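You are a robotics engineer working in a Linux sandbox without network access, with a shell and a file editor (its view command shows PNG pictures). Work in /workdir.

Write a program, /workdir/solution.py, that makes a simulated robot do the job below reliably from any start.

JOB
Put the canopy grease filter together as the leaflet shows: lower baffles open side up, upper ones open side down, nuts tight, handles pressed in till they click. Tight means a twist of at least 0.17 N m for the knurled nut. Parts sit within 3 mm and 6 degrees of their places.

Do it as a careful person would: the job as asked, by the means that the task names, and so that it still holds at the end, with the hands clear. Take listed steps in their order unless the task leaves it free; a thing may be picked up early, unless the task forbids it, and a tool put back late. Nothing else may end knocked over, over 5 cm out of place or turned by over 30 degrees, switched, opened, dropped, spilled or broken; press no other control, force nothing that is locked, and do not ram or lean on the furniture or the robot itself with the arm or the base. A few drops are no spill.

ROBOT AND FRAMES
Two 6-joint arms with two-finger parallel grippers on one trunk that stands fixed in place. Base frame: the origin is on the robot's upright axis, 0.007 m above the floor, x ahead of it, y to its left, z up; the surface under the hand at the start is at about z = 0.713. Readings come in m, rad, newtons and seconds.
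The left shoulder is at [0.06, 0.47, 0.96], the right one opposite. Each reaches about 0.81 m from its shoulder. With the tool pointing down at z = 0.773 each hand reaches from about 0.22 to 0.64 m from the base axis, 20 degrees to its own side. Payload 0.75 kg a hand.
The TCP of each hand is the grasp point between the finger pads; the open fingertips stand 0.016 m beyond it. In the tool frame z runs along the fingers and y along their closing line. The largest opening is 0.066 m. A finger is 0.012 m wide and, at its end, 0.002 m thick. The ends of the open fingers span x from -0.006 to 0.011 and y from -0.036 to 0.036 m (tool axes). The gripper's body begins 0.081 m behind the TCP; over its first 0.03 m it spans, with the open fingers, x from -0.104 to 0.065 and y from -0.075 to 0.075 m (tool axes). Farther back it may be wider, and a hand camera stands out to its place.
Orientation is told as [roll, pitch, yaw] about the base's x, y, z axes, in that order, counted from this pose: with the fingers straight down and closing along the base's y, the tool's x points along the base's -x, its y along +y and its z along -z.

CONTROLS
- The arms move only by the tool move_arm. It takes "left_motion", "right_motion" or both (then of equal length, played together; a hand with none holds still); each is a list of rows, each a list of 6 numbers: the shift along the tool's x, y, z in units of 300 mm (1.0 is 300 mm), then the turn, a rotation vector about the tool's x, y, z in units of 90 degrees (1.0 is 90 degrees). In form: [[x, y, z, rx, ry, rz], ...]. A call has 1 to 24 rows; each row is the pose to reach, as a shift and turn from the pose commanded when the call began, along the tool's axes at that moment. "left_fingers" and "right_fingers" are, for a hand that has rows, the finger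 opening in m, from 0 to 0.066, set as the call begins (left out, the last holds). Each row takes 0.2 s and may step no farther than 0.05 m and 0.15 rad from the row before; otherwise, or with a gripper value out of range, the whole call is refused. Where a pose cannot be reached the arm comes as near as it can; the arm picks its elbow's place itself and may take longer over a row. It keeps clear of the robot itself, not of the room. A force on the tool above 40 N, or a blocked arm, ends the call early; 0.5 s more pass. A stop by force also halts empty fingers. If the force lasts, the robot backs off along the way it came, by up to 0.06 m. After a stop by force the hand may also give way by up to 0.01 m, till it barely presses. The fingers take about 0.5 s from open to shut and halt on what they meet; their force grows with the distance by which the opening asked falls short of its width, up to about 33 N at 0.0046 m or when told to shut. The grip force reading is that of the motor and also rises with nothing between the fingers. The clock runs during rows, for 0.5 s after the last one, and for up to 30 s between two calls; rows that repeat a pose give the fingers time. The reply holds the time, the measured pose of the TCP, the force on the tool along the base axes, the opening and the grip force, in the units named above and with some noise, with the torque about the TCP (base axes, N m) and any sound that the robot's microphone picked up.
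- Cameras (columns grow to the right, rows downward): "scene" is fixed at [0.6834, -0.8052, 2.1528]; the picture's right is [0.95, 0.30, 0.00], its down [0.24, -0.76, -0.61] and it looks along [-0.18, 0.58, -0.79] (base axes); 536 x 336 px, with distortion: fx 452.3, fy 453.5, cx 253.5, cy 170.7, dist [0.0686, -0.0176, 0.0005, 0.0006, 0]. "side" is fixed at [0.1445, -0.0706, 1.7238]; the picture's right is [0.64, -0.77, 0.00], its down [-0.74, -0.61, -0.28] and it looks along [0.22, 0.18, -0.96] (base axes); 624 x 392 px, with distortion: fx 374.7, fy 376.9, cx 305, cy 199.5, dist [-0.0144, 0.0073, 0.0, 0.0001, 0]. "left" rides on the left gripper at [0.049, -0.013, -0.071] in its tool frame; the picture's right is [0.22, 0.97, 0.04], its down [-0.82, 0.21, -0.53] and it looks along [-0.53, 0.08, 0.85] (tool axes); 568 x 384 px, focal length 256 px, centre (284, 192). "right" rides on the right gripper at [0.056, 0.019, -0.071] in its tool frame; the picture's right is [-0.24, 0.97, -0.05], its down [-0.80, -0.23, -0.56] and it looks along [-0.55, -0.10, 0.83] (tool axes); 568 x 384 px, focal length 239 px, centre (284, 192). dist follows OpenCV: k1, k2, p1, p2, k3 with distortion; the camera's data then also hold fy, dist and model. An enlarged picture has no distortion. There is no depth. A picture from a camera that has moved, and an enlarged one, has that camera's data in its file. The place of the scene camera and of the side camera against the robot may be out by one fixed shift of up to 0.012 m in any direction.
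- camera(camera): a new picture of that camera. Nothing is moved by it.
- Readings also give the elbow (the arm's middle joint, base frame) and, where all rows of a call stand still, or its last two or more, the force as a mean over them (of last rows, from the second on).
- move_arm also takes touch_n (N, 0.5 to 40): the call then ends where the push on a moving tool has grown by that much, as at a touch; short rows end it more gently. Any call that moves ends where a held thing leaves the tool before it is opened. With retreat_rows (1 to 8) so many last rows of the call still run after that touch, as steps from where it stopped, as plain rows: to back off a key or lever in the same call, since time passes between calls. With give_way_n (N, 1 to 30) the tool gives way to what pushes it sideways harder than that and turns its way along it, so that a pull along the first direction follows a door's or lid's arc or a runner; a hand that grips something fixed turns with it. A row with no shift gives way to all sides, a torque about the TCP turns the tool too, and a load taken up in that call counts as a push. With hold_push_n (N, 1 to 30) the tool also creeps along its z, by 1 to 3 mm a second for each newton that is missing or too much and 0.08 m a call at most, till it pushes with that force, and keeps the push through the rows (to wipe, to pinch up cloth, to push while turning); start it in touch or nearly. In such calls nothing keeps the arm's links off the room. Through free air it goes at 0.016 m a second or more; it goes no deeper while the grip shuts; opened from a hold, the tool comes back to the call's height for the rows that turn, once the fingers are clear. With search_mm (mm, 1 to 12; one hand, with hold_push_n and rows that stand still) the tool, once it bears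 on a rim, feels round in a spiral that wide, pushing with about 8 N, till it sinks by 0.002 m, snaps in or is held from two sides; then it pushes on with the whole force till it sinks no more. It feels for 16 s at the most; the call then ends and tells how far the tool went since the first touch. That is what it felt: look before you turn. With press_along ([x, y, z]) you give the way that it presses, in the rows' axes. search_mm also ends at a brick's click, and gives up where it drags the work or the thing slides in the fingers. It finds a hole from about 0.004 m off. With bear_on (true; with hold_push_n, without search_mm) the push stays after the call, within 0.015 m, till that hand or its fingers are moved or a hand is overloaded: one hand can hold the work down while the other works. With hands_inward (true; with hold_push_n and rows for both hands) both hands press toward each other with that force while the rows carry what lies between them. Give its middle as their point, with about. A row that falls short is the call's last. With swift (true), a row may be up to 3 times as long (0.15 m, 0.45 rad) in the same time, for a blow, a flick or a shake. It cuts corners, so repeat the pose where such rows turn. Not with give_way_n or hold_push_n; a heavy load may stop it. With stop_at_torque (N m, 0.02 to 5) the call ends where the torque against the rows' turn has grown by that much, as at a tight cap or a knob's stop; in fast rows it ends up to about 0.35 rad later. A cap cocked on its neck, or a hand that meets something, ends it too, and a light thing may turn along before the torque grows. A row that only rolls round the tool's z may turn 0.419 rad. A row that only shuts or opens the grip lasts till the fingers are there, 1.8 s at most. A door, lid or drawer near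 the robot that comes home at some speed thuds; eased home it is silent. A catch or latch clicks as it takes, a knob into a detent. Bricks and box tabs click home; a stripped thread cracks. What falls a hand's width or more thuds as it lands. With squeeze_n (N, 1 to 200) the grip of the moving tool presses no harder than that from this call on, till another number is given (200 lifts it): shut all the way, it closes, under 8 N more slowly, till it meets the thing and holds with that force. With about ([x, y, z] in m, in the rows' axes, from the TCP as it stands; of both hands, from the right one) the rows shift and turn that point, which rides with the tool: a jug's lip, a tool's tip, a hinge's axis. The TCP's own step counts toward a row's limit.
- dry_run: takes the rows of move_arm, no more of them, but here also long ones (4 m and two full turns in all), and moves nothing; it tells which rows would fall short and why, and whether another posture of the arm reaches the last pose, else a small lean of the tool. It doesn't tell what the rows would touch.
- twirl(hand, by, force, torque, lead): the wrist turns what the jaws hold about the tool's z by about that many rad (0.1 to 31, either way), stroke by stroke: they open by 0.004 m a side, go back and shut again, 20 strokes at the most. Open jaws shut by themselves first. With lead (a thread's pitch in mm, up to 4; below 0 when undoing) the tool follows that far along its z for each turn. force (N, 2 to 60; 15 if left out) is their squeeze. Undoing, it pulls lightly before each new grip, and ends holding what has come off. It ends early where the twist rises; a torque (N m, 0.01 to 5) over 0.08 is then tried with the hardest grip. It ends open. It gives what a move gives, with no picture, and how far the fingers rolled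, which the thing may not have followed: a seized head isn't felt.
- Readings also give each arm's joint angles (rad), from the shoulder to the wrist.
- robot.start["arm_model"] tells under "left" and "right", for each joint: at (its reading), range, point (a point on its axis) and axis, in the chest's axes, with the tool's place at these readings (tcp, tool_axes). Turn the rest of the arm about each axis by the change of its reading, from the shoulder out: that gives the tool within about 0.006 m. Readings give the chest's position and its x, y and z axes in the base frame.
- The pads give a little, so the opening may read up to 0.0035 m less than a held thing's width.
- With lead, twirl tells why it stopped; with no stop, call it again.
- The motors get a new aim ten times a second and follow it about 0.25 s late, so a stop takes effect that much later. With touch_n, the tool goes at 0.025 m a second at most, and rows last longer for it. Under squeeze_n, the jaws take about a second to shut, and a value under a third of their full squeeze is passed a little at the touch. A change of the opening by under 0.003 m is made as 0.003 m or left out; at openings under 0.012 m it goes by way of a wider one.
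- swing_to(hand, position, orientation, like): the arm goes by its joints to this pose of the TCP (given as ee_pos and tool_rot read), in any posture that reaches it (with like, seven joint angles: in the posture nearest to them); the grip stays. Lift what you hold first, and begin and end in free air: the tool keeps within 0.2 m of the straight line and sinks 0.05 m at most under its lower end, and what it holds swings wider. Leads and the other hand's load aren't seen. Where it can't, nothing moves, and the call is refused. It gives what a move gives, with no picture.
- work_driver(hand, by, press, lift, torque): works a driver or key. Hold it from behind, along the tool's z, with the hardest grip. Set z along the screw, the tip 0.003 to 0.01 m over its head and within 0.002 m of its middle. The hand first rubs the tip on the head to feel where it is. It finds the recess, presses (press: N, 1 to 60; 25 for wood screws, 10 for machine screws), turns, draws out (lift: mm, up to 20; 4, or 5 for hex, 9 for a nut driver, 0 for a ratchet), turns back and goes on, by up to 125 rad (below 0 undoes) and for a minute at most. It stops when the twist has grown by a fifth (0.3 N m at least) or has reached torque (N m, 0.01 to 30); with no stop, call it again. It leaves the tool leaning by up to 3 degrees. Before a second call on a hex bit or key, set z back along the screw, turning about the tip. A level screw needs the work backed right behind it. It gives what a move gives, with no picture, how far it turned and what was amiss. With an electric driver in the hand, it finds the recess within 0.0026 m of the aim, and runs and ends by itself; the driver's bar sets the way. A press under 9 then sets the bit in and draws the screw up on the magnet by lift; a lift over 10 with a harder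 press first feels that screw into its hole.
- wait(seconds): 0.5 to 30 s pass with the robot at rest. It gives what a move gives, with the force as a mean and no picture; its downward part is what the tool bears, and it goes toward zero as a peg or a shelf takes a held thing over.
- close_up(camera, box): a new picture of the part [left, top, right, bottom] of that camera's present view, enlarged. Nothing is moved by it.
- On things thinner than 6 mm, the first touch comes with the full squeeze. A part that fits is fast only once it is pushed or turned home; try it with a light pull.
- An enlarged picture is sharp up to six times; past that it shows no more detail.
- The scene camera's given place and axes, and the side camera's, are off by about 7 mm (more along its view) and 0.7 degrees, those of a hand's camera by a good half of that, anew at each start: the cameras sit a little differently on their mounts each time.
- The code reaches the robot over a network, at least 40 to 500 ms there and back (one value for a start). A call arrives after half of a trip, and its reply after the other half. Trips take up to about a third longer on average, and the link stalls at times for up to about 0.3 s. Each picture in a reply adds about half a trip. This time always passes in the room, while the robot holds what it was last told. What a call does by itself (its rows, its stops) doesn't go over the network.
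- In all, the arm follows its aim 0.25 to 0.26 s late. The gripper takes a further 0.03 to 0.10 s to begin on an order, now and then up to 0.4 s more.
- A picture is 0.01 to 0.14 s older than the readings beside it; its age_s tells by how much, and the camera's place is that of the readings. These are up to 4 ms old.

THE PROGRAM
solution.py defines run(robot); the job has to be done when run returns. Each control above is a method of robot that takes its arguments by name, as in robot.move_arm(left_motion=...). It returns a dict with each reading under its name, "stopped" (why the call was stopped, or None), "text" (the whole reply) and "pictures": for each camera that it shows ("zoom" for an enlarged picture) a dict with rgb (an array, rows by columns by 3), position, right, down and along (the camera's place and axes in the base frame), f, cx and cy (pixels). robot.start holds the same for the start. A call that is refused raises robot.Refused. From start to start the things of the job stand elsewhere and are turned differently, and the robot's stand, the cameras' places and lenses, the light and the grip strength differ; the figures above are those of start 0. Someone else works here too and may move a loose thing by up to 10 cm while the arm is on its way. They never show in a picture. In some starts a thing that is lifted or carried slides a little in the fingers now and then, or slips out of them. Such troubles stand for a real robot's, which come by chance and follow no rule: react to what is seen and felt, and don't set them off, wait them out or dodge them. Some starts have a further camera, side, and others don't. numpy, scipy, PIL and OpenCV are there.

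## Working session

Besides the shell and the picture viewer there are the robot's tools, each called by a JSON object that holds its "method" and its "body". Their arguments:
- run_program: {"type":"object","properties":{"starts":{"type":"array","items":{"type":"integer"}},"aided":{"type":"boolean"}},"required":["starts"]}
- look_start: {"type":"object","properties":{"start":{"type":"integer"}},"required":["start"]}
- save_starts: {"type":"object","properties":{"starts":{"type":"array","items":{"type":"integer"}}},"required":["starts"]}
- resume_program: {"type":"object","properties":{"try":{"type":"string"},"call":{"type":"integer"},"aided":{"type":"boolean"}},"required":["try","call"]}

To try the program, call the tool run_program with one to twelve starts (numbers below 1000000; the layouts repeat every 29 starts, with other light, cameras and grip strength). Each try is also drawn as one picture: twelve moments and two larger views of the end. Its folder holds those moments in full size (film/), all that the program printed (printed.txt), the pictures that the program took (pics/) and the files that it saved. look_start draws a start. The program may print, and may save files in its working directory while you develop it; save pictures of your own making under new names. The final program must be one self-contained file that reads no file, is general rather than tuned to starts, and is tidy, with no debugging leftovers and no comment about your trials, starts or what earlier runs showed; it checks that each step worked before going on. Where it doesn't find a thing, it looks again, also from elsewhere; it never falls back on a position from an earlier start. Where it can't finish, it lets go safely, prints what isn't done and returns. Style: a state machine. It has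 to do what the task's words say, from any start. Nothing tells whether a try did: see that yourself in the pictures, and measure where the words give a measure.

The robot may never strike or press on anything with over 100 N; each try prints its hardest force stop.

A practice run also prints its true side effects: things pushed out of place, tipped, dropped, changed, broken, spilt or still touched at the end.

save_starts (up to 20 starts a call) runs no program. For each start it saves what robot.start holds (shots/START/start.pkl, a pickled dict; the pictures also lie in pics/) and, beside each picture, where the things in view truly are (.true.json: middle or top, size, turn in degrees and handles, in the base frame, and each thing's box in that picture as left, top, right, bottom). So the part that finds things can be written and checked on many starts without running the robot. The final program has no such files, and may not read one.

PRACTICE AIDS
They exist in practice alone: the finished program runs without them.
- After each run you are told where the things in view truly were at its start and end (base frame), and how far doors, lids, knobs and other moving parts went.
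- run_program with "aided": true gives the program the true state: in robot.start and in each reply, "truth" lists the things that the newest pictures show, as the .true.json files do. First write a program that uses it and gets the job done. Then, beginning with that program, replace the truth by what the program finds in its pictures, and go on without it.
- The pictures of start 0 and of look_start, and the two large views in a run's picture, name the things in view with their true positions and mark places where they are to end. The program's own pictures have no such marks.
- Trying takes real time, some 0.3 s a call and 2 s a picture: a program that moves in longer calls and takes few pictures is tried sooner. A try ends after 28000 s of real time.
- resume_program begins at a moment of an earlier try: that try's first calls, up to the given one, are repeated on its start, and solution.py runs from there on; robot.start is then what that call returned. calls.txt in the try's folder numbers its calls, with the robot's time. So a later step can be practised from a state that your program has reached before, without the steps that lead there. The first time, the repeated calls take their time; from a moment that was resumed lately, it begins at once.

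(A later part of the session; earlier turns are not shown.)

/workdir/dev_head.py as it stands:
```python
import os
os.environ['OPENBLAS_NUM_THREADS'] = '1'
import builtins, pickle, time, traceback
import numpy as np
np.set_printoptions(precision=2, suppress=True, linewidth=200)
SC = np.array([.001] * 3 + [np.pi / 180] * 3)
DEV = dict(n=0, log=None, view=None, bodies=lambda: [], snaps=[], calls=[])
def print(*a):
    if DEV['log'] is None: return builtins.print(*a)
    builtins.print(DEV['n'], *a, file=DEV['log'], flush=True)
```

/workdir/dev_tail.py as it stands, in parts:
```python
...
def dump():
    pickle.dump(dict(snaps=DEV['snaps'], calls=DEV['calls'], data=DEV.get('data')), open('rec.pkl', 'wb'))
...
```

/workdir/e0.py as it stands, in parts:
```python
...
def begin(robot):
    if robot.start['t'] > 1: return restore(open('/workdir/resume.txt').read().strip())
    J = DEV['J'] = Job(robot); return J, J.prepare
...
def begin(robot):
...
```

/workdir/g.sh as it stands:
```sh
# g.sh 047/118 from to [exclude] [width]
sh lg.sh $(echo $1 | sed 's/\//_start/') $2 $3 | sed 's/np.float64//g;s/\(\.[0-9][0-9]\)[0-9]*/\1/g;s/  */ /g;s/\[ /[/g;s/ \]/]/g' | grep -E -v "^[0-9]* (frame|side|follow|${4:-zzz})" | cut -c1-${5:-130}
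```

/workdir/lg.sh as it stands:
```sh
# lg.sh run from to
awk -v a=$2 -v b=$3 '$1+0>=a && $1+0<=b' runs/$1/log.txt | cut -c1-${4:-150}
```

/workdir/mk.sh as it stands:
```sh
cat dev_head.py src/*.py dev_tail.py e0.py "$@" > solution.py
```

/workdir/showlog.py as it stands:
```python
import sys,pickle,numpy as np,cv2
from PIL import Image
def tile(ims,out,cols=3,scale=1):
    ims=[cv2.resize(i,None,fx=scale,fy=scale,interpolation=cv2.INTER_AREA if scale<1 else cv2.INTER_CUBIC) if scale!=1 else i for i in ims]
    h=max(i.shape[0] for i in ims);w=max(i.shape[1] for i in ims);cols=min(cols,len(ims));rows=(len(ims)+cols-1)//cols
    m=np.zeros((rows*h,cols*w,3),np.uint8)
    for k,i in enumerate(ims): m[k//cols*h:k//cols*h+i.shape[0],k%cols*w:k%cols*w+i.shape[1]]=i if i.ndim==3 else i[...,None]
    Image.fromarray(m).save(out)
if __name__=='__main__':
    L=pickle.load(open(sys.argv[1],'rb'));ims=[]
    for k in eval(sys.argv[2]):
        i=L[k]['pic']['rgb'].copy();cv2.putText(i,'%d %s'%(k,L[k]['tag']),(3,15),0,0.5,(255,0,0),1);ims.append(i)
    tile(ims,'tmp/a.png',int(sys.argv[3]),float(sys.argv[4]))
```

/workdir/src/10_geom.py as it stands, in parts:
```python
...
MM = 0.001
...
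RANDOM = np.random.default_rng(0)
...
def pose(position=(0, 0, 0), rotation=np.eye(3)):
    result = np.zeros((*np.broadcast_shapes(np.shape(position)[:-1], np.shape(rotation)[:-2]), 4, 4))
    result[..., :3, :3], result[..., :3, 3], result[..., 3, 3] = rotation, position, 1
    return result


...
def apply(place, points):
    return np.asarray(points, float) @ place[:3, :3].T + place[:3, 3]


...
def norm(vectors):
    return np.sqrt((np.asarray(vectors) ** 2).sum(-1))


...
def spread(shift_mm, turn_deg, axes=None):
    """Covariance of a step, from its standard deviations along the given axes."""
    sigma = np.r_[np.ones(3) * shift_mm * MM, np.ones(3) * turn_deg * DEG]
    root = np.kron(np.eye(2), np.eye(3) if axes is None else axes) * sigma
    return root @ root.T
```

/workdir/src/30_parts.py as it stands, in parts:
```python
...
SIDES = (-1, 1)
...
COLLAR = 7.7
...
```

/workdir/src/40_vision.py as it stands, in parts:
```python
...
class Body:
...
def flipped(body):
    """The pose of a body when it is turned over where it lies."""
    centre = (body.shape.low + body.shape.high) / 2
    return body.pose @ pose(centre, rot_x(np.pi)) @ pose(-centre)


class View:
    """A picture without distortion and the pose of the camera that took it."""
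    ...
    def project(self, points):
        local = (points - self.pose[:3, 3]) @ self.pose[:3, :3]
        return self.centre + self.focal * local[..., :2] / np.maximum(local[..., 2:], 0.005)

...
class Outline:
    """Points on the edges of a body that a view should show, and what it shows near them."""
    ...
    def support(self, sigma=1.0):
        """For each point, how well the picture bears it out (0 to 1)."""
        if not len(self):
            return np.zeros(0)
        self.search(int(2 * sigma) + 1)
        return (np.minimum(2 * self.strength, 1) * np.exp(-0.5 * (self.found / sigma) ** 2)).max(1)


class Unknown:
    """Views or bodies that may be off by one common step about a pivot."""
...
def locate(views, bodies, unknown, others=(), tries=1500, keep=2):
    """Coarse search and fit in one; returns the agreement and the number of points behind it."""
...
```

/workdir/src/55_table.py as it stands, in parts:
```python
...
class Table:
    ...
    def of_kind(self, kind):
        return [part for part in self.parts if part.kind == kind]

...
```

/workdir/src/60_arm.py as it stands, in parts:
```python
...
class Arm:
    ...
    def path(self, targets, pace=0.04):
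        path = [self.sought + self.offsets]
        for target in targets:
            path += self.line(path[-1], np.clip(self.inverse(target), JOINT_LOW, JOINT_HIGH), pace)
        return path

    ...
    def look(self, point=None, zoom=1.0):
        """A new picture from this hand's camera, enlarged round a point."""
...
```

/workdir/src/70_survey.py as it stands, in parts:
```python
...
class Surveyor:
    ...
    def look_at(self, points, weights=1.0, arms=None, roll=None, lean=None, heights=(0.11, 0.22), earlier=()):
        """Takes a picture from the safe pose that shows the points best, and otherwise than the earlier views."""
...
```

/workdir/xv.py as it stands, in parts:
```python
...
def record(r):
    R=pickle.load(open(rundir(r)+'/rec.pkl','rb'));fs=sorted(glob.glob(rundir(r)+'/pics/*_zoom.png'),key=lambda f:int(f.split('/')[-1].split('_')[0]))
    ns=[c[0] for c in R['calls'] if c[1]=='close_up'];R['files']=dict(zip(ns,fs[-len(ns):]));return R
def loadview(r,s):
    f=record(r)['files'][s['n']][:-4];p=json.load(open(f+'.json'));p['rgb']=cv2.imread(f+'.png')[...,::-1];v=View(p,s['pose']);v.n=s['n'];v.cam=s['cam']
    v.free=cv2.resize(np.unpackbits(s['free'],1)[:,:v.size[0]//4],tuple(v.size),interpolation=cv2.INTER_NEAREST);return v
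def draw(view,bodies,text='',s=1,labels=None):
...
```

```bash
cd /workdir && cat sv.py | head -60; python - <<'E'
import cv2,glob,numpy as np
fs=sorted(glob.glob('runs/051_start158/pics/*_zoom.png'),key=lambda f:int(f.split('/')[-1].split('_')[0]))
print(len(fs))
E
tail -5 runs/051_start158/calls.txt | cut -c1-200
```

```text
from xv import *
# sv.py cols scale run:n,n,.. run:a-b[:tag] ... [x]
ims=[]
for a in sys.argv[3:]:
  if a=='x': continue
  r,ns,*tag=a.split(':');r=r.replace('/','_start')
  for s in record(r)['snaps']:
    if any((int(n.split('-')[0])<=s['n']<=int(n.split('-')[-1])) for n in ns.split(',')) and (not tag or s['tag'] in tag[0].split(',')): ims.append(draw(loadview(r,s),[Body(*b) for b in s['bodies']] if 'x' not in sys.argv else [],f"{r[4:]} {s['n']} {s['tag']}"))
tile(ims[:24],'tmp/a.png',int(sys.argv[1]),float(sys.argv[2]))
465
1691 2531.8 s move_arm
1692 2532.8 s move_arm
1693 2534.6 s move_arm
1694 2534.7 s close_up
1695 2535.0 s close_up
```

```bash
cd /workdir && python sv.py 2 1.4 051/158:409,432,461,469 x
```

```text
(no output)
```

View /workdir/tmp/a.png

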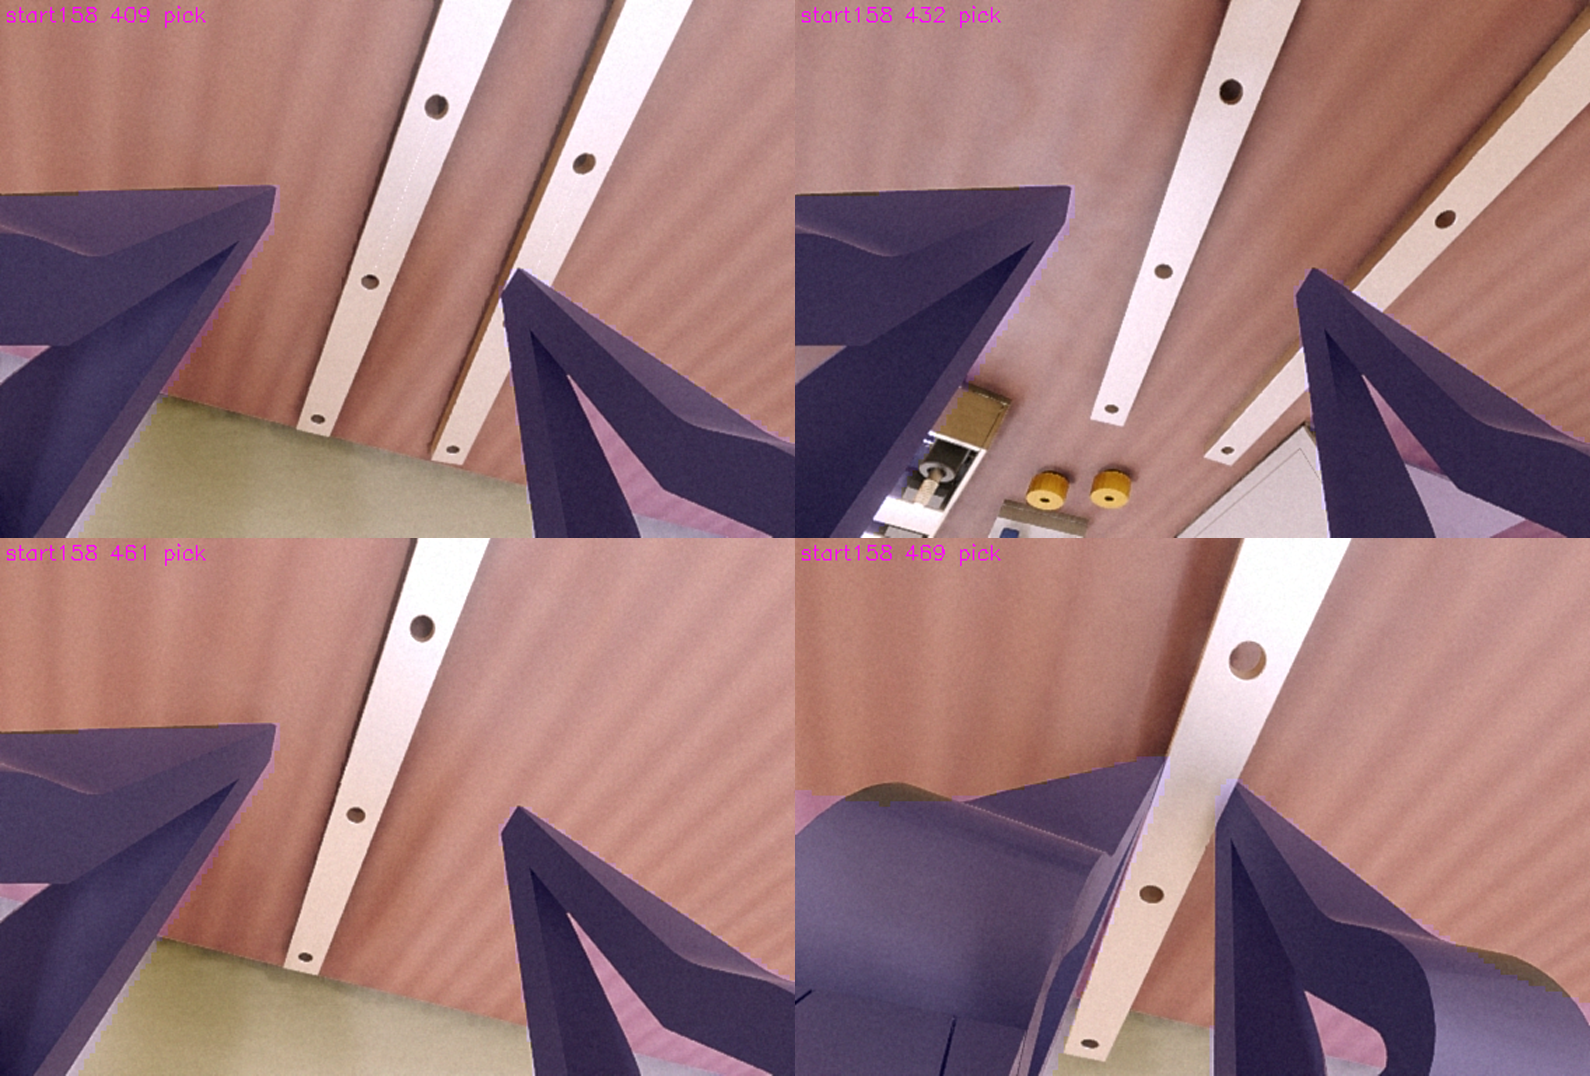

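```bash
cd /workdir && cat xv.py && cat > /tmp/h.py <<'E'
import sys; sys.path.insert(0,'.')
from xv import *
ims=[]
for r in ['051_start158','051_start145','051_start146','051_start148','051_start149','051_start150']:
  cnt=0
  for s in record(r)['snaps']:
    if s['cam']=='fixed' or s['tag'] not in ('pick','past','over'): continue
    for k,p in s['bodies']:
      if k!='strip': continue
      for a in SIDES:
        h=apply(p,np.array([a*35,0,8])*MM)
        if norm(h-s['pose'][:3,3])<0.09:
          v=loadview(r,s)
          # rectified crop
          g=np.stack(np.meshgrid(np.linspace(-9,9,200),np.linspace(-9,9,200)),-1)
          pts=np.c_[(g.reshape(-1,2)[:,::-1]*-a+[a*35,0]),np.full(40000,8)]*MM
          px=v.project(apply(p,pts)).reshape(200,200,2).astype(np.float32)
          im=cv2.remap(v.rgb,px[...,0],px[...,1],cv2.INTER_CUBIC)[...,::-1].copy()
          cv2.putText(im,f"{r[-3:]} {s['n']}",(2,12),0,0.45,(255,0,255))
          if r.endswith('158') or s['tag']=='pick': ims.append(im)
ims=ims[:32]
while len(ims)%8: ims.append(0*ims[0])
cv2.imwrite('tmp/a.png',np.vstack([np.hstack(ims[i:i+8]) for i in range(0,len(ims),8)]))
E
python /tmp/h.py
```

```text
import glob,sys
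for f in ['dev_head.py']+sorted(glob.glob('src/*.py')): exec(compile(open(f).read(),f,'exec'))
import json
from showlog import tile
def rundir(r): return sorted(glob.glob(f'runs/{r}*' if '_' not in str(r) else f'runs/{r}'))[-1]
import functools
@functools.lru_cache(4)
def record(r):
    R=pickle.load(open(rundir(r)+'/rec.pkl','rb'));fs=sorted(glob.glob(rundir(r)+'/pics/*_zoom.png'),key=lambda f:int(f.split('/')[-1].split('_')[0]))
    ns=[c[0] for c in R['calls'] if c[1]=='close_up'];R['files']=dict(zip(ns,fs[-len(ns):]));return R
def loadview(r,s):
    f=record(r)['files'][s['n']][:-4];p=json.load(open(f+'.json'));p['rgb']=cv2.imread(f+'.png')[...,::-1];v=View(p,s['pose']);v.n=s['n'];v.cam=s['cam']
    v.free=cv2.resize(np.unpackbits(s['free'],1)[:,:v.size[0]//4],tuple(v.size),interpolation=cv2.INTER_NEAREST);return v
def draw(view,bodies,text='',s=1,labels=None):
    im=cv2.resize(view.rgb,None,fx=s,fy=s,interpolation=cv2.INTER_CUBIC)
    fr=cv2.resize(view.free,None,fx=s,fy=s,interpolation=cv2.INTER_NEAREST)
    im[(fr==0)]=np.minimum(im[fr==0].astype(int)+[0,0,40],255)
    for k,b in enumerate(bodies):
        o=Outline(view,b,bodies,3.0)
        for p,g in zip(o.pixels,o.support()):
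            x,y=((p+.5)*s).astype(int);im[y:y+1,x:x+1]=(0,255,0) if g>.5 else (255,0,0)
        if labels and len(o): cv2.putText(im,labels[k],tuple((o.pixels.mean(0)*s).astype(int).tolist()),0,0.4,(0,0,255),1)
    cv2.putText(im,text,(3,15),0,0.5,(255,0,255),1);return im
```

View /workdir/tmp/a.png

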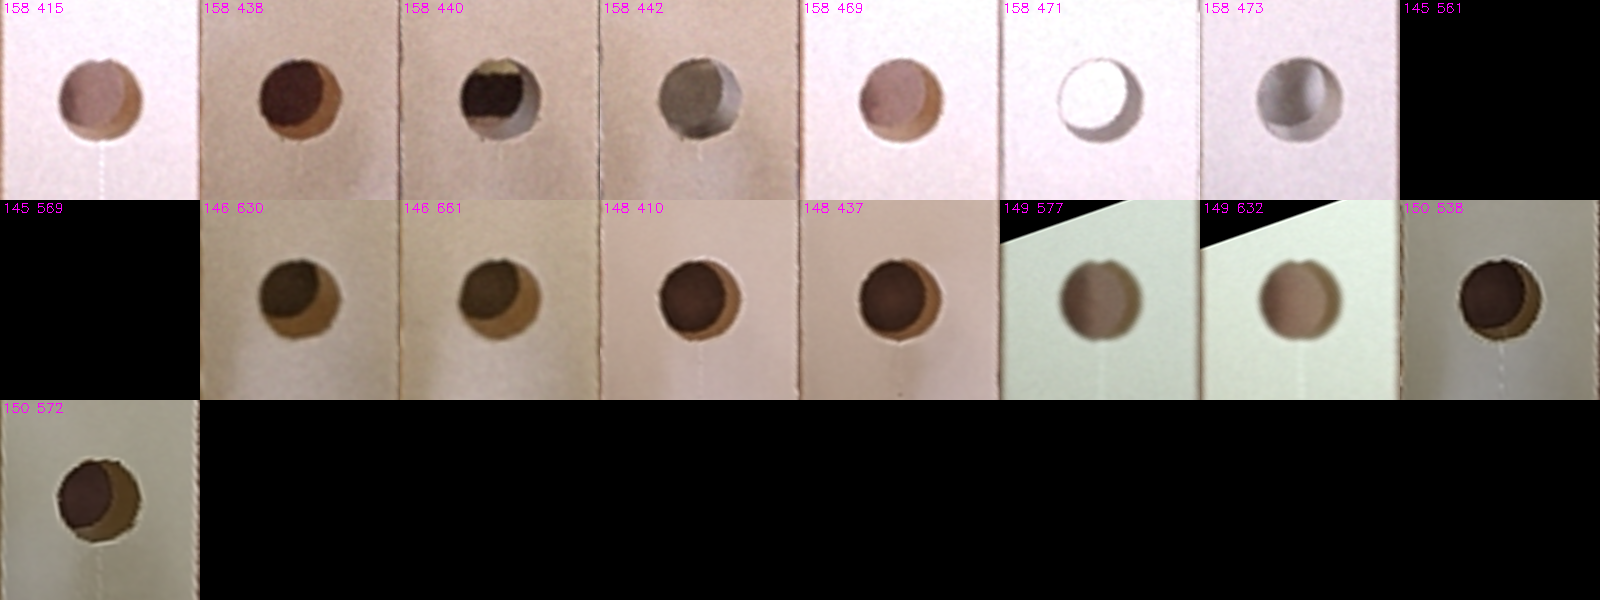

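```bash
cd /workdir && grep -l "strip has slipped" runs/0[2-5]*/log.txt | tr '\n' ' '; ls runs/051_start158/ck | sort -n | tr '\n' ' '; cat > e11.py <<'E'
def main(robot):
    J, state = begin(robot)
    arm = J.left
    for part in J.table.of_kind('strip'):
        print('strip', part.middle)
        for x in (35, 125):
            hs = [apply(part.pose, np.array([a * x, 0, 8]) * MM) for a in SIDES]
            h = min(hs, key=lambda h: h[1])
            views = []
            for k in range(2):
                DEV['tag'] = 'far'
                views.append(J.look_at(h[None] + RANDOM.normal(size=(10, 3)) * 0.005, arms=[arm], heights=(0.06, 0.09), earlier=views))
                DEV['tag'] = 'zoom'
                arm.look(h, 6)
E
echo /workdir/runs/051_start158/ck/430.pkl > resume.txt; sh mk.sh e11.py
```

```text
runs/051_start158/log.txt 61.pkl 83.pkl 87.pkl 100.pkl 124.pkl 146.pkl 160.pkl 182.pkl 198.pkl 221.pkl 239.pkl 270.pkl 285.pkl 315.pkl 338.pkl 361.pkl 384.pkl 406.pkl 418.pkl 430.pkl 459.pkl 488.pkl 502.pkl 517.pkl 610.pkl 693.pkl 772.pkl 788.pkl 796.pkl 814.pkl 822.pkl 838.pkl 847.pkl 927.pkl 964.pkl 1052.pkl 1063.pkl 1127.pkl 1135.pkl 1193.pkl 1213.pkl 1286.pkl 1305.pkl 1364.pkl 1384.pkl 1450.pkl 1484.pkl 1549.pkl 1582.pkl 
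```

{"method": "resume_program", "body": {"try": "051_start158", "call": 430}}

```text
start 158: the program ran to its end; ended at 763 s after 24 calls; force stops 0; side effects: none; picture: runs/052_start158/film.png
truly, at the start (base frame, m): 
truly, at the end (base frame, m): 
calls 24 real 20 cpu 1
```

```bash
cd /workdir && cat runs/052_start158/log.txt; python sv.py 4 0.7 052/158:0-30:zoom x
```

```text
0 resume (np.float64(0.001836740403170295), '/workdir/runs/051_start158/ck/430.pkl')
0 strip [0.49 0.51 0.73]
12 strip [0.58 0.51 0.73]
```

View /workdir/tmp/a.png

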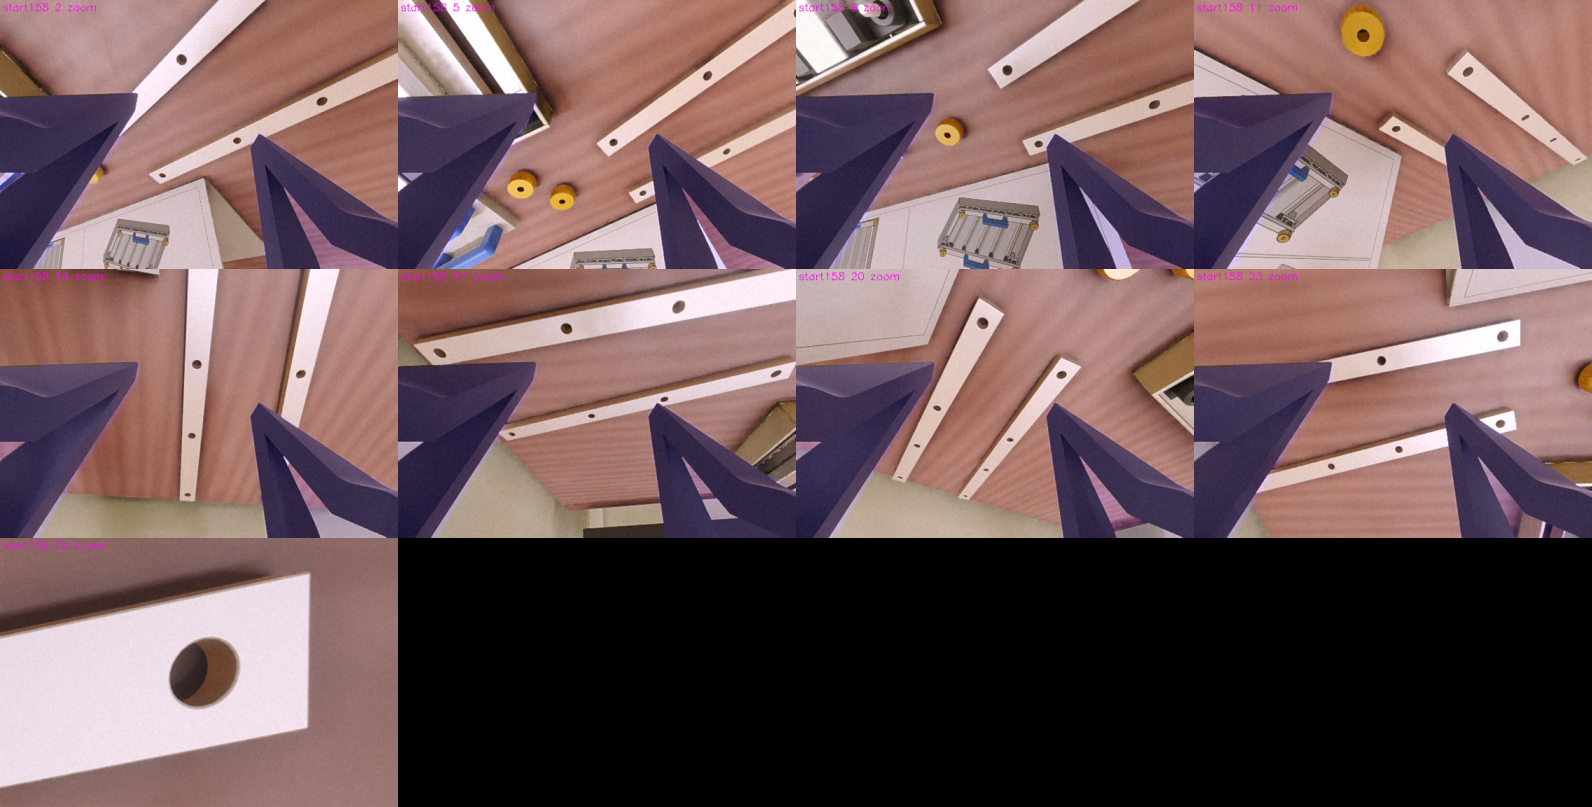

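```bash
cd /workdir && python sv.py 4 0.8 052/158:3,6,9,12,15,18,21,24 x
```

```text
(no output)
```

View /workdir/tmp/a.png

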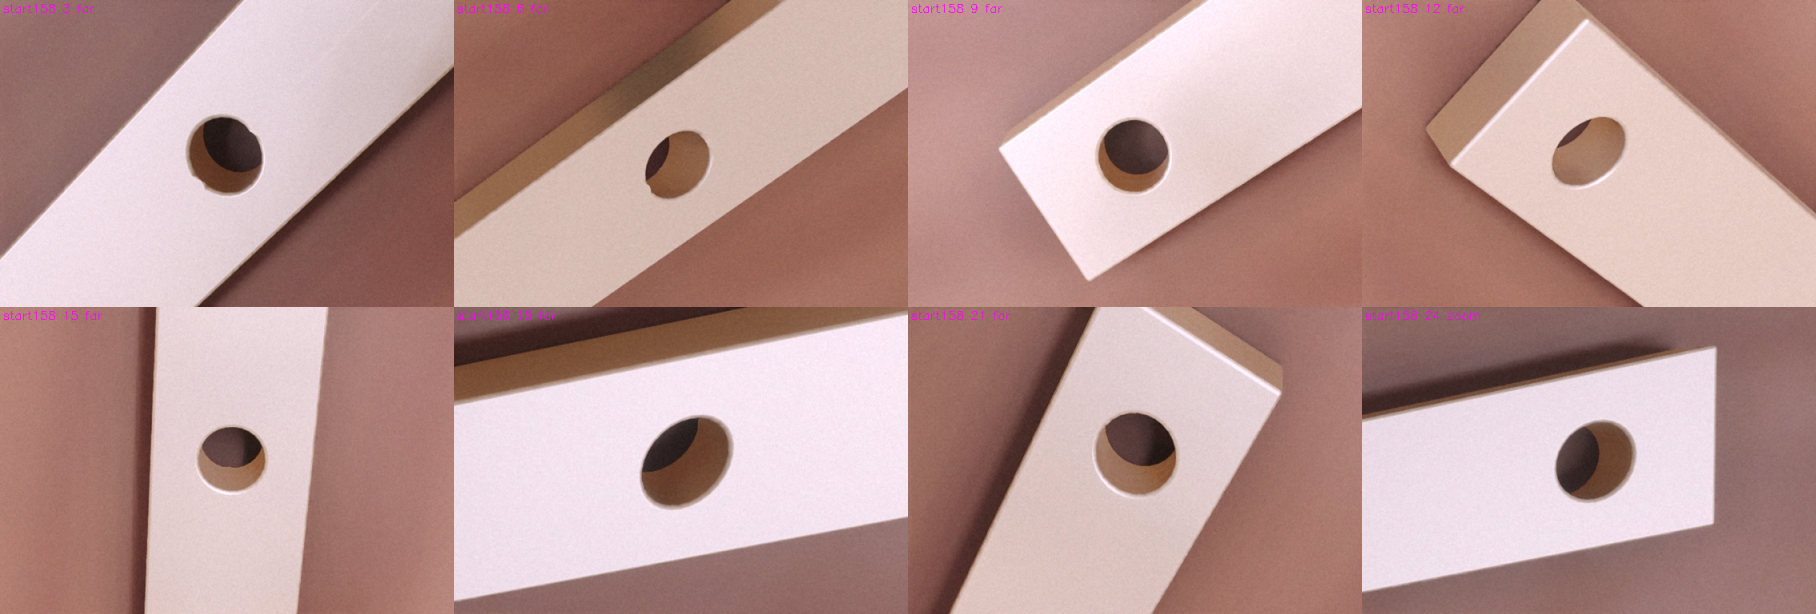

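```bash
cd /workdir && sh g.sh 051/145 55 100 'frame\|side' | cut -c1-180 | head -40; python sv.py 3 1.0 051/145:66,68,70,72,74,76 x; sed -n 608,620p solution.py
```

```text
64 comb 0.83 0.73 | 0.38
64 block 0.75 | 0.36
64 handle 0.85 0.83 | 0.22
64 strip 0.80 0.78 | 0.39
64 baffle 0.90 0.85 0.82 0.78 0.75 0.74 0.71 0.69 0.66 | 0.44
64 nut 0.84 0.82 0.82 0.81 |
64 bounds [(array([0.2 , 0.65]), 0), (array([0.61, 0.22]), -89)]
64 == clear nut 0.0
66 confirm nut 0.89 [0.87 -0.01 0.38 -0.01 0.01 -0.05]
66 Setback: the nut lies on its other face
66 == clear nut 0.0
68 confirm nut 0.56 [0.07 -0.39 -0.22 0.04 0.12 -0.02]
68 Setback: the nut lies on its other face
68 == clear nut 0.0
70 confirm nut 0.85 [-0.25 0.13 0.55 0. 0.02 -0.]
70 Setback: the nut lies on its other face
70 == clear nut 0.0
72 confirm nut 0.66 [-1.21 -0.55 0.59 -0. -0.03 -0.03]
72 Setback: the nut lies on its other face
72 == clear nut 0.0
74 confirm nut 0.87 [1.51 0.69 0.27 0. 0.04 0.]
80 take left nut room 15.8 (2, array([0.79, 0.45])) (1, array([1.05, 0.28])) w 22.3 0.6 [0.53 -0.84 -0.29 -0.12 -0.14 -0.06]
82 load [0.82 0.83] 0 [0.09 0.12 -1.53 -0.08 1.35 0.01]
82 spot 600 0.85 [0.43 0.4]
84 load [0.68 0.79] 0 [-0.82 -0.15 2.18 0.34 -2.35 -0.01]
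88 == fetch lower baffles 1.36 left [0.34 -0.04] [0. 0. 4.] [0.47 0. -0.88]
91 confirm baffle 0.83 [0.1 -0.47 0.86 -0.14 0. -0.69]
94 take left baffle room 15.8 (0, array([1.28, 2.24])) (0, array([1.69, 0.91])) w 29.4 3.1 [0.61 1.38 -0.82 0.26 -0.04 0.18]
96 load [0.86 0.79] 0.29 [-0.14 0. -0.07 -0.08 0.01 0.02]
98 load [0.82 0.77] 0.28 [-0.26 0.09 -0.19 0.06 -0.03 0.01]
        grey = tone.mean(2, keepdims=True)
        tone = 1000 * (grey + 2 * (tone - grey))
        dx, dy = cv2.Sobel(tone, -1, 1, 0), cv2.Sobel(tone, -1, 0, 1)
        edges = cv2.Canny(dx.astype(np.int16), dy.astype(np.int16), 250, 500, L2gradient=True) > 0
        edges &= view.free[::2, ::2][:edges.shape[0], :edges.shape[1]] > 0
        sector = np.arctan2(2 * (dx * dy).sum(2), (dx * dx - dy * dy).sum(2)) * 4 / np.pi
        view.distances = np.array([
            cv2.distanceTransform(np.uint8(~(edges & (np.abs(wrap(sector - k, 8)) < 1))), cv2.DIST_L2, 3)
            for k in range(8)]) * 2
    return view.distances


def hunt(views, bodies, unknown, others=(), tries=1500):
```

View /workdir/tmp/a.png

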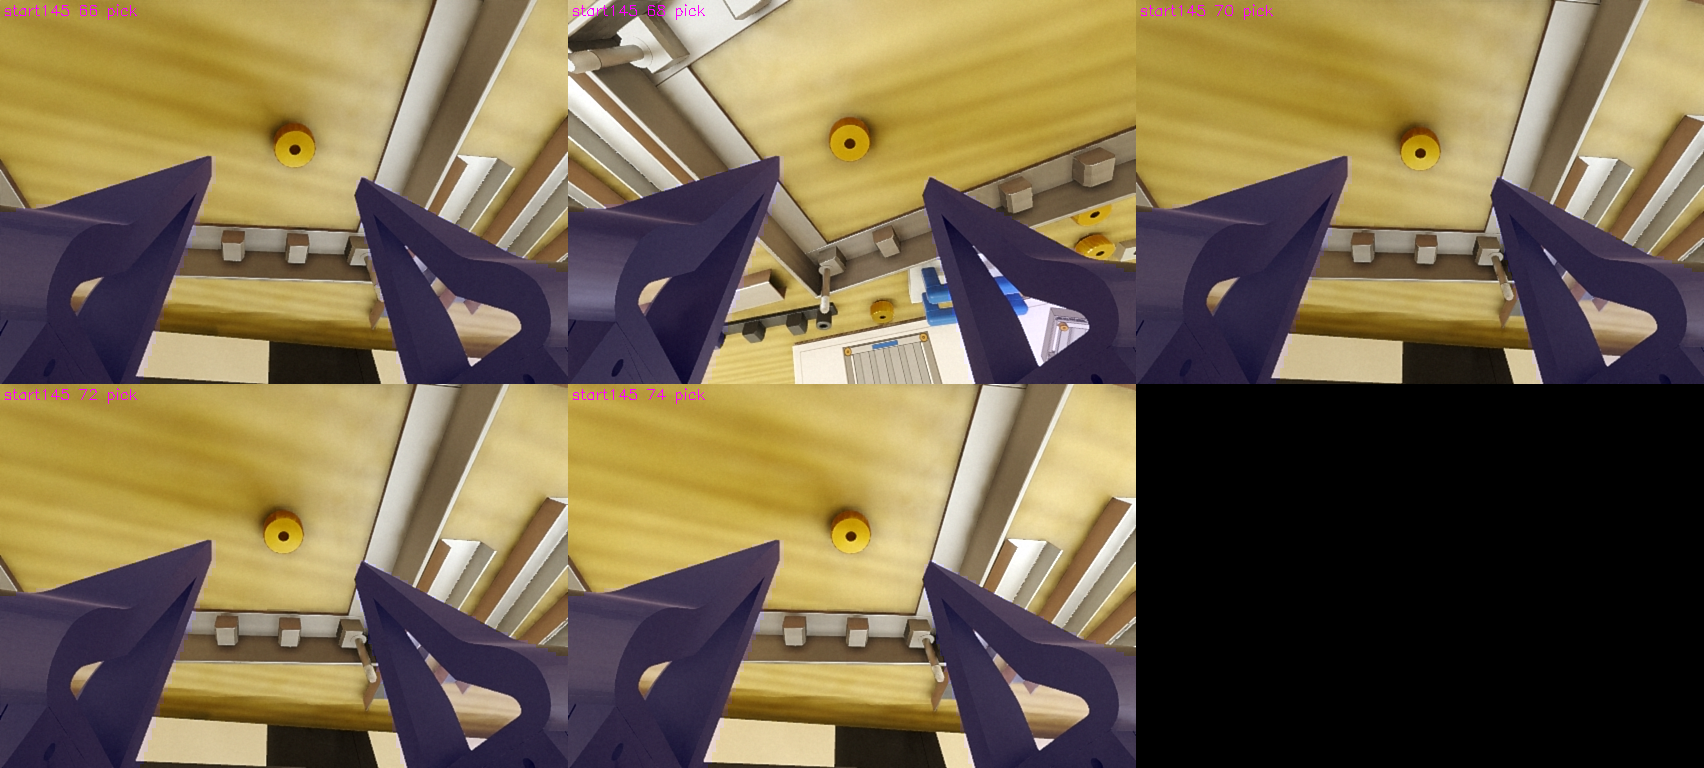

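```bash
cd /workdir && cat src/40_vision.py | sed -n 1,315p
```

```text
# ---------------------------------------------------------------------------
# Vision: the edges of the shapes are fitted to the edges in the pictures.
# ---------------------------------------------------------------------------

class Body:
    def __init__(self, kind, place, shape=None):
        self.kind, self.shape, self.pose = kind, shape or SHAPES[kind], place
        self.riders, self.reliefs, self.clicked = {}, {}, False

    def move_to(self, place):
        self.pose = place
        for rider, seat in self.riders.items():
            rider.pose = place @ seat

    @property
    def middle(self):
        return apply(self.pose, (self.shape.low + self.shape.high) / 2)

    @property
    def core(self):
        """Points along the body's middle line."""
        half = (self.shape.high[0] - self.shape.low[0]) / 2 - 6 * MM
        return self.middle + np.outer(np.linspace(-half, half, int(half / (4 * MM)) + 1), self.pose[:3, 0])

    @property
    def corners(self):
        return apply(self.pose, self.shape.corners)

    @property
    def skin(self):
        """Points along the long edges of the box round the body."""
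        return np.concatenate(np.linspace(self.corners[:4], self.corners[4:], len(self.core) + 1))

    @property
    def bottom(self):
        return apply(self.pose, self.shape.start)[:, 2].min()

    @property
    def upright(self):
        return self.pose[2, 2] > 0.7

    def top_near(self, point):
        skin = self.skin
        apart = np.abs((skin - point) @ self.pose[:3, 0])
        return skin[apart < apart.min() + 10 * MM, 2].max()

    def distance(self, points):
        return self.shape.distance(apply(inv(self.pose), points))


def resting(kind, rotation, height=0.0):
    """The pose of a part that lies so turned over the origin, with its lowest point at this height."""
    body = Body(kind, pose(rotation=rotation))
    return shifted(body.pose, -np.r_[body.middle[:2], body.bottom - height])


def flipped(body):
    """The pose of a body when it is turned over where it lies."""
    centre = (body.shape.low + body.shape.high) / 2
    return body.pose @ pose(centre, rot_x(np.pi)) @ pose(-centre)


class View:
    """A picture without distortion and the pose of the camera that took it."""

    def __init__(self, picture, place=None):
        self.rgb = np.ascontiguousarray(picture["rgb"])
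        self.focal = picture["f"]
        self.centre = np.array([picture["cx"], picture["cy"]]) - 0.5
        self.size = np.array(self.rgb.shape[1::-1])
        self.pose = camera_pose(picture) if place is None else place
        self.free = np.ones(self.rgb.shape[:2], np.uint8)
        self.tone = np.log(cv2.GaussianBlur(self.rgb.astype(np.float32), (0, 0), 0.6) + 25)
        self.edges = self.distances = self.blue = self.yellow = None

    def project(self, points):
        local = (points - self.pose[:3, 3]) @ self.pose[:3, :3]
        return self.centre + self.focal * local[..., :2] / np.maximum(local[..., 2:], 0.005)

    def rays(self, pixels):
        local = (np.asarray(pixels) - self.centre) / self.focal
        return local @ self.pose[:3, :2].T + self.pose[:3, 2]

    def on_level(self, pixels, height):
        rays = self.rays(pixels)
        return self.pose[:3, 3] + rays * (height - self.pose[2, 3]) / np.minimum(rays[..., 2:], -1e-3)

    def shows(self, pixels, margin=3):
        inside = ((pixels >= margin) & (pixels <= self.size - 1 - margin)).all(-1)
        column, row = np.clip(pixels[inside], 0, self.size - 1).astype(int).T
        inside[inside] = self.free[row, column] > 0
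        return inside

    def sample(self, pixels, image=None):
        pixels = pixels.astype(np.float32)
        return cv2.remap(self.tone if image is None else image, pixels[..., 0], pixels[..., 1],
                         cv2.INTER_LINEAR, borderMode=cv2.BORDER_REPLICATE)

    def gradient(self, points, directions):
        """How far each point's picture moves along a direction, per metre that it is shifted."""
        local = (points - self.pose[:3, 3]) @ self.pose[:3, :3]
        slope = np.c_[directions, -(directions * local[:, :2]).sum(1) / local[:, 2]]
        return (slope * self.focal / local[:, 2:]) @ self.pose[:3, :3].T


def camera_pose(picture):
    u, _, v = np.linalg.svd(np.c_[picture["right"], picture["down"], picture["along"]])
    return pose(picture["position"], u @ v)


class Outline:
    """Points on the edges of a body that a view should show, and what it shows near them."""

    def __init__(self, view, body, others=(), gap=4.0, margin=3):
        self.view, self.body = view, body
        shape = body.shape
        eye = apply(inv(body.pose), view.pose[:3, 3])
        sight = eye - shape.points
        first = np.einsum("ij,ij->i", sight, shape.first) > 0
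        second = np.einsum("ij,ij->i", sight, shape.second) > 0
        index = np.flatnonzero(np.where(shape.smooth, first ^ second, first | second))
        pixels = view.project(apply(body.pose, shape.points[index]))
        shown = view.shows(pixels, margin)
        index, pixels = index[shown], pixels[shown]
        run = view.project(apply(body.pose, shape.points[index] + 1.5 * MM * shape.along[index])) - pixels
        kept = np.flatnonzero(np.diff(np.cumsum(np.minimum(norm(run), gap)) // gap, prepend=0) > 0)
        kept = kept[~shape.hides(shape.points[index[kept]], eye)]
        for other in others:
            if other is not body and len(kept):
                back = inv(other.pose)
                points = apply(back @ body.pose, shape.points[index[kept]])
                kept = kept[~other.shape.hides(points, apply(back, view.pose[:3, 3]))]
        self.index, self.pixels = index[kept], pixels[kept]
        self.local = shape.points[self.index]
        self.run = unit(run[kept])
        self.across = self.run[:, ::-1] * [1, -1]
        self.rim = (first ^ second)[self.index]

    def __len__(self):
        return len(self.index)

    def search(self, reach):
        """Finds the contrast steps within so many pixels across each point."""
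        steps = np.arange(-reach - 2, reach + 3.0)
        line = self.pixels[:, None] + steps[:, None] * self.across[:, None]
        profile = sum(self.view.sample(line + k * self.run[:, None]) for k in (-1.5, 0, 1.5)) / 3
        change = profile[:, 2:] - profile[:, :-2]
        grey = change.mean(2, keepdims=True)
        contrast = np.sqrt(grey[..., 0] ** 2 + 2 * ((change - grey) ** 2).sum(2))
        before, here, after = contrast[:, :-2], contrast[:, 1:-1], contrast[:, 2:]
        peak = (here > before) & (here >= after)
        self.found = steps[2:-2] + np.where(peak, 0.5 * (after - before) / (2 * here - before - after + 1e-9), 0)
        self.strength = peak * np.clip((here - 0.02) / (here + 0.06), 0, 1)
        return self

    def residuals(self, sigma):
        """Weights, distances to the edges found, and their slopes for a step about the base's origin."""
        points = apply(self.body.pose, self.local)
        moved = ((self.view.project(points) - self.pixels) * self.across).sum(1)
        distance = self.found - moved[:, None]
        vote = self.strength * np.exp(-0.5 * (distance / sigma) ** 2)
        total = vote.sum(1)
        slope = self.view.gradient(points, self.across)
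        return total / (total + 0.25), (vote * distance).sum(1) / (total + 1e-9), np.c_[slope, cross(points, slope)]

    def support(self, sigma=1.0):
        """For each point, how well the picture bears it out (0 to 1)."""
        if not len(self):
            return np.zeros(0)
        self.search(int(2 * sigma) + 1)
        return (np.minimum(2 * self.strength, 1) * np.exp(-0.5 * (self.found / sigma) ** 2)).max(1)


class Unknown:
    """Views or bodies that may be off by one common step about a pivot."""

    def __init__(self, members, covariance, pivot=None):
        self.members = members if isinstance(members, list) else [members]
        self.pivot = np.array(self.members[0].pose[:3, 3] if pivot is None else pivot)
        self.prior = self.covariance = covariance
        self.total = np.zeros(6)

    def move(self, step):
        motion = stepped(pose(self.pivot), step) @ pose(-self.pivot)
        for member in self.members:
            member.pose = motion @ member.pose
        self.pivot = self.pivot + step[:3]
        self.total = self.total + step

    def slopes(self, outline, slopes):
        sign = (outline.body in self.members) - (outline.view in self.members)
        return sign * slopes @ lever(-self.pivot)


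def fit(views, bodies, unknowns, others=(), sigmas=(4, 2, 1, 0.7), gap=4.0):
    """Moves the unknowns till the bodies' edges lie on those in the views."""
    others = list(dict.fromkeys([*bodies, *others]))
    size = 6 * len(unknowns)
    prior = np.zeros((size, size))
    for k, unknown in enumerate(unknowns):
        prior[6 * k:6 * k + 6, 6 * k:6 * k + 6] = np.linalg.inv(unknown.prior)
    for sigma in sigmas:
        outlines = [Outline(v, b, others, max(gap, 1.5 * sigma)) for v in views for b in bodies]
        outlines = [o.search(int(2.5 * sigma) + 1) for o in outlines if len(o)]
        for _ in range(5):
            matrix, pull = prior.copy(), -prior @ np.concatenate([u.total for u in unknowns])
            for outline in outlines:
                weight, distance, slopes = outline.residuals(sigma)
                slopes = np.concatenate([u.slopes(outline, slopes) for u in unknowns], 1)
                weighted = slopes.T * weight / (2 * sigma) ** 2
                matrix += weighted @ slopes
                pull += weighted @ distance
            for unknown, step in zip(unknowns, np.linalg.solve(matrix, pull).reshape(-1, 6)):
                unknown.move(1.3 * step)
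    covariance = np.linalg.inv(matrix)
    for k, unknown in enumerate(unknowns):
        unknown.covariance = covariance[6 * k:6 * k + 6, 6 * k:6 * k + 6]


def agreement(views, bodies, others=(), sigma=1.0):
    """Share of the bodies' edges that the views bear out, and the number of points tried."""
    others = list(dict.fromkeys([*bodies, *others]))
    support = np.concatenate([Outline(v, b, others).support(sigma) for v in views for b in bodies])
    return support.sum() / (len(support) + 3), len(support)


def edge_distances(view):
    """At half size and for eight directions: how many pixels away the nearest such edge is."""
    if view.distances is None:
        tone = cv2.resize(view.tone, None, fx=0.5, fy=0.5, interpolation=cv2.INTER_AREA)
        grey = tone.mean(2, keepdims=True)
        tone = 1000 * (grey + 2 * (tone - grey))
        dx, dy = cv2.Sobel(tone, -1, 1, 0), cv2.Sobel(tone, -1, 0, 1)
        edges = cv2.Canny(dx.astype(np.int16), dy.astype(np.int16), 250, 500, L2gradient=True) > 0
        edges &= view.free[::2, ::2][:edges.shape[0], :edges.shape[1]] > 0
        sector = np.arctan2(2 * (dx * dy).sum(2), (dx * dx - dy * dy).sum(2)) * 4 / np.pi
        view.distances = np.array([
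            cv2.distanceTransform(np.uint8(~(edges & (np.abs(wrap(sector - k, 8)) < 1))), cv2.DIST_L2, 3)
            for k in range(8)]) * 2
    return view.distances


def hunt(views, bodies, unknown, others=(), tries=1500):
    """Coarse search over all that the unknown may be off by; returns the best few steps."""
    others = list(dict.fromkeys([*bodies, *others]))
    random = np.random.default_rng(0)
    outlines = [o for o in (Outline(v, b, others, 6.0) for v in views for b in bodies) if len(o)]
    if not outlines:
        return [np.zeros(6)]
    stride = sum(map(len, outlines)) // 160 + 1
    terms = []
    for outline in outlines:
        view, points = outline.view, apply(outline.body.pose, outline.local[::stride])
        sector = np.round(np.arctan2(*outline.across[::stride].T[::-1]) * 8 / np.pi).astype(int) % 8
        slopes = [unknown.slopes(outline, np.c_[np.tile(axis, (len(points), 1)), cross(points, axis)])
                  for axis in view.pose[:3, :3].T]
        terms.append((view, sector, apply(inv(view.pose), points).T.astype(np.float32), np.float32(slopes)))

    def score(steps, blur):
        total = 0
        for view, sector, local, slopes in terms:
            x, y, z = local[:, :, None] + slopes @ steps.T.astype(np.float32)
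            scale = np.float32(view.focal / 2) / np.maximum(z, np.float32(0.005))
            distances = edge_distances(view)
            column = (x * scale + np.float32(view.centre[0] / 2 + 0.25)).astype(np.int32)
            row = (y * scale + np.float32(view.centre[1] / 2 + 0.25)).astype(np.int32)
            inside = (column >= 0) & (column < distances.shape[2] - 1) & (row >= 0) & (row < distances.shape[1] - 1)
            column, row = column * inside, row * inside
            inside &= view.free[2 * row, 2 * column] > 0
            near = 1 / (1 + (distances[sector[:, None], row, column] / np.float32(blur)) ** 2)
            total = total + np.where(inside, near, np.float32(0.4)).sum(0)
        return total

    root = np.linalg.cholesky(unknown.prior)
    motion = np.concatenate([(v.focal * (s[:2] - s[2] * (p[:2] / p[2])[..., None]) / p[2][:, None]).reshape(-1, 6)
                             for v, _, p, s in terms]) @ root
    sway, axes = np.linalg.eigh(2 * motion.T @ motion / len(motion))
    sway = np.sqrt(np.maximum(sway, 1e-9))
    draws = random.normal(size=(tries, 6)) * 1.2
    draws[0] = 0
    blur = max(sway.max() / 4, 3.0)
    while True:
        merit = score(draws @ axes.T @ root.T, blur) - 0.5 * (draws ** 2).sum(1)
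        best = []
        for _ in range(12):
            best.append(draws[merit.argmax()])
            merit[norm((draws - best[-1]) * sway) < max(blur, 4)] -= 1000
        if blur < 1.6:
            return [root @ axes @ draw for draw in best[:3]]
        draws = np.repeat(best, 40, 0) + random.normal(size=(480, 6)) * np.minimum(0.5, 0.6 * blur / sway)
        draws[::40] = best
        blur *= 0.75


def locate(views, bodies, unknown, others=(), tries=1500, keep=2):
    """Coarse search and fit in one; returns the agreement and the number of points behind it."""
    poses, pivot = [m.pose for m in unknown.members], unknown.pivot
    results = []
    for step in hunt(views, bodies, unknown, others, tries)[:keep]:
        for member, place in zip(unknown.members, poses):
            member.pose = place
        unknown.pivot, unknown.total = pivot, np.zeros(6)
        unknown.move(step)
        fit(views, bodies, [unknown], others, (2.5, 1.2), 7.0)
        share = agreement(views, bodies, others)[0]
        results.append((share, [m.pose for m in unknown.members], unknown.pivot, unknown.total))
        if share > 0.7:
            break
    _, poses, unknown.pivot, unknown.total = max(results, key=lambda result: result[0])
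    for member, place in zip(unknown.members, poses):
        member.pose = place
    fit(views, bodies, [unknown], others, (0.8,))
    return agreement(views, bodies, others)
```

```bash
cd /workdir && cat > xcol.py <<'E'
from xv import *
import re
out=[]
for d in sorted(glob.glob('runs/0[2-5]*_start*')):
  r=d[5:]
  if int(r[:3])<20 or not os.path.exists(d+'/rec.pkl'): continue
  ns=[int(l.split()[0]) for l in open(d+'/log.txt') if re.match(r'\d+ confirm nut 0\.[5-9]',l)]
  try: R=record(r)
  except Exception: continue
  for s in R['snaps']:
    if s['n'] in ns and s['tag']=='pick':
      try: v=loadview(r,s)
      except Exception: continue
      nuts=[Body(*b) for b in s['bodies'] if b[0]=='nut']
      if not nuts: continue
      nut=min(nuts,key=lambda b:norm(v.project(b.middle)-[284,140]))
      if abs(nut.pose[2,2])<0.95: continue
      if not nut.upright: nut.pose=flipped(nut)
      x,y=v.project(nut.middle).astype(int)
      if not(60<x<500 and 60<y<320): continue
      out.append(dict(r=r,n=s['n'],rgb=v.rgb[y-60:y+60,x-60:x+60].copy(),f=v.focal,cx=v.centre[0]+.5-x+60,cy=v.centre[1]+.5-y+60,pose=v.pose,nut=nut.pose))
pickle.dump(out,open('tmp/collars.pkl','wb'));print(len(out))
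E
python xcol.py; cat > /tmp/c.py <<'E'
import sys; sys.path.insert(0,'.')
from xv import *
D=pickle.load(open('tmp/collars.pkl','rb'))
for d in D:
  v=View(d,d['pose']);nut=Body('nut',d['nut']);t=Body('nut',flipped(nut))
  d['up']=locate([v],[nut],Unknown(nut,spread([1.5,1.5,1],0.3),nut.middle),tries=500)[0]
  d['dn']=locate([v],[t],Unknown(t,spread([1.5,1.5,1],0.3),t.middle),tries=500)[0]
  o=Outline(v,t,gap=2.0);d['s']=o.support()[np.abs(norm(o.local[:,:2])-COLLAR*MM)<MM].mean();d['t']=t;d['v']=v
D.sort(key=lambda d:-d['s'])
ims=[]
for d in D[:44]:
  im=draw(d['v'],[d['t']],'',2)[45:195,45:195,::-1].copy()
  cv2.putText(im,f"{d['r'][:3]}/{d['r'][9:]}:{d['n']}",(2,12),0,0.4,(255,0,255));cv2.putText(im,f"{d['s']:.2f} u{d['up']:.2f} d{d['dn']:.2f}",(2,145),0,0.45,(255,0,0));ims.append(im)
cv2.imwrite('tmp/a.png',np.vstack([np.hstack(ims[i:i+11]) for i in range(0,44,11)]))
E
python /tmp/c.py
```

```text
442
```

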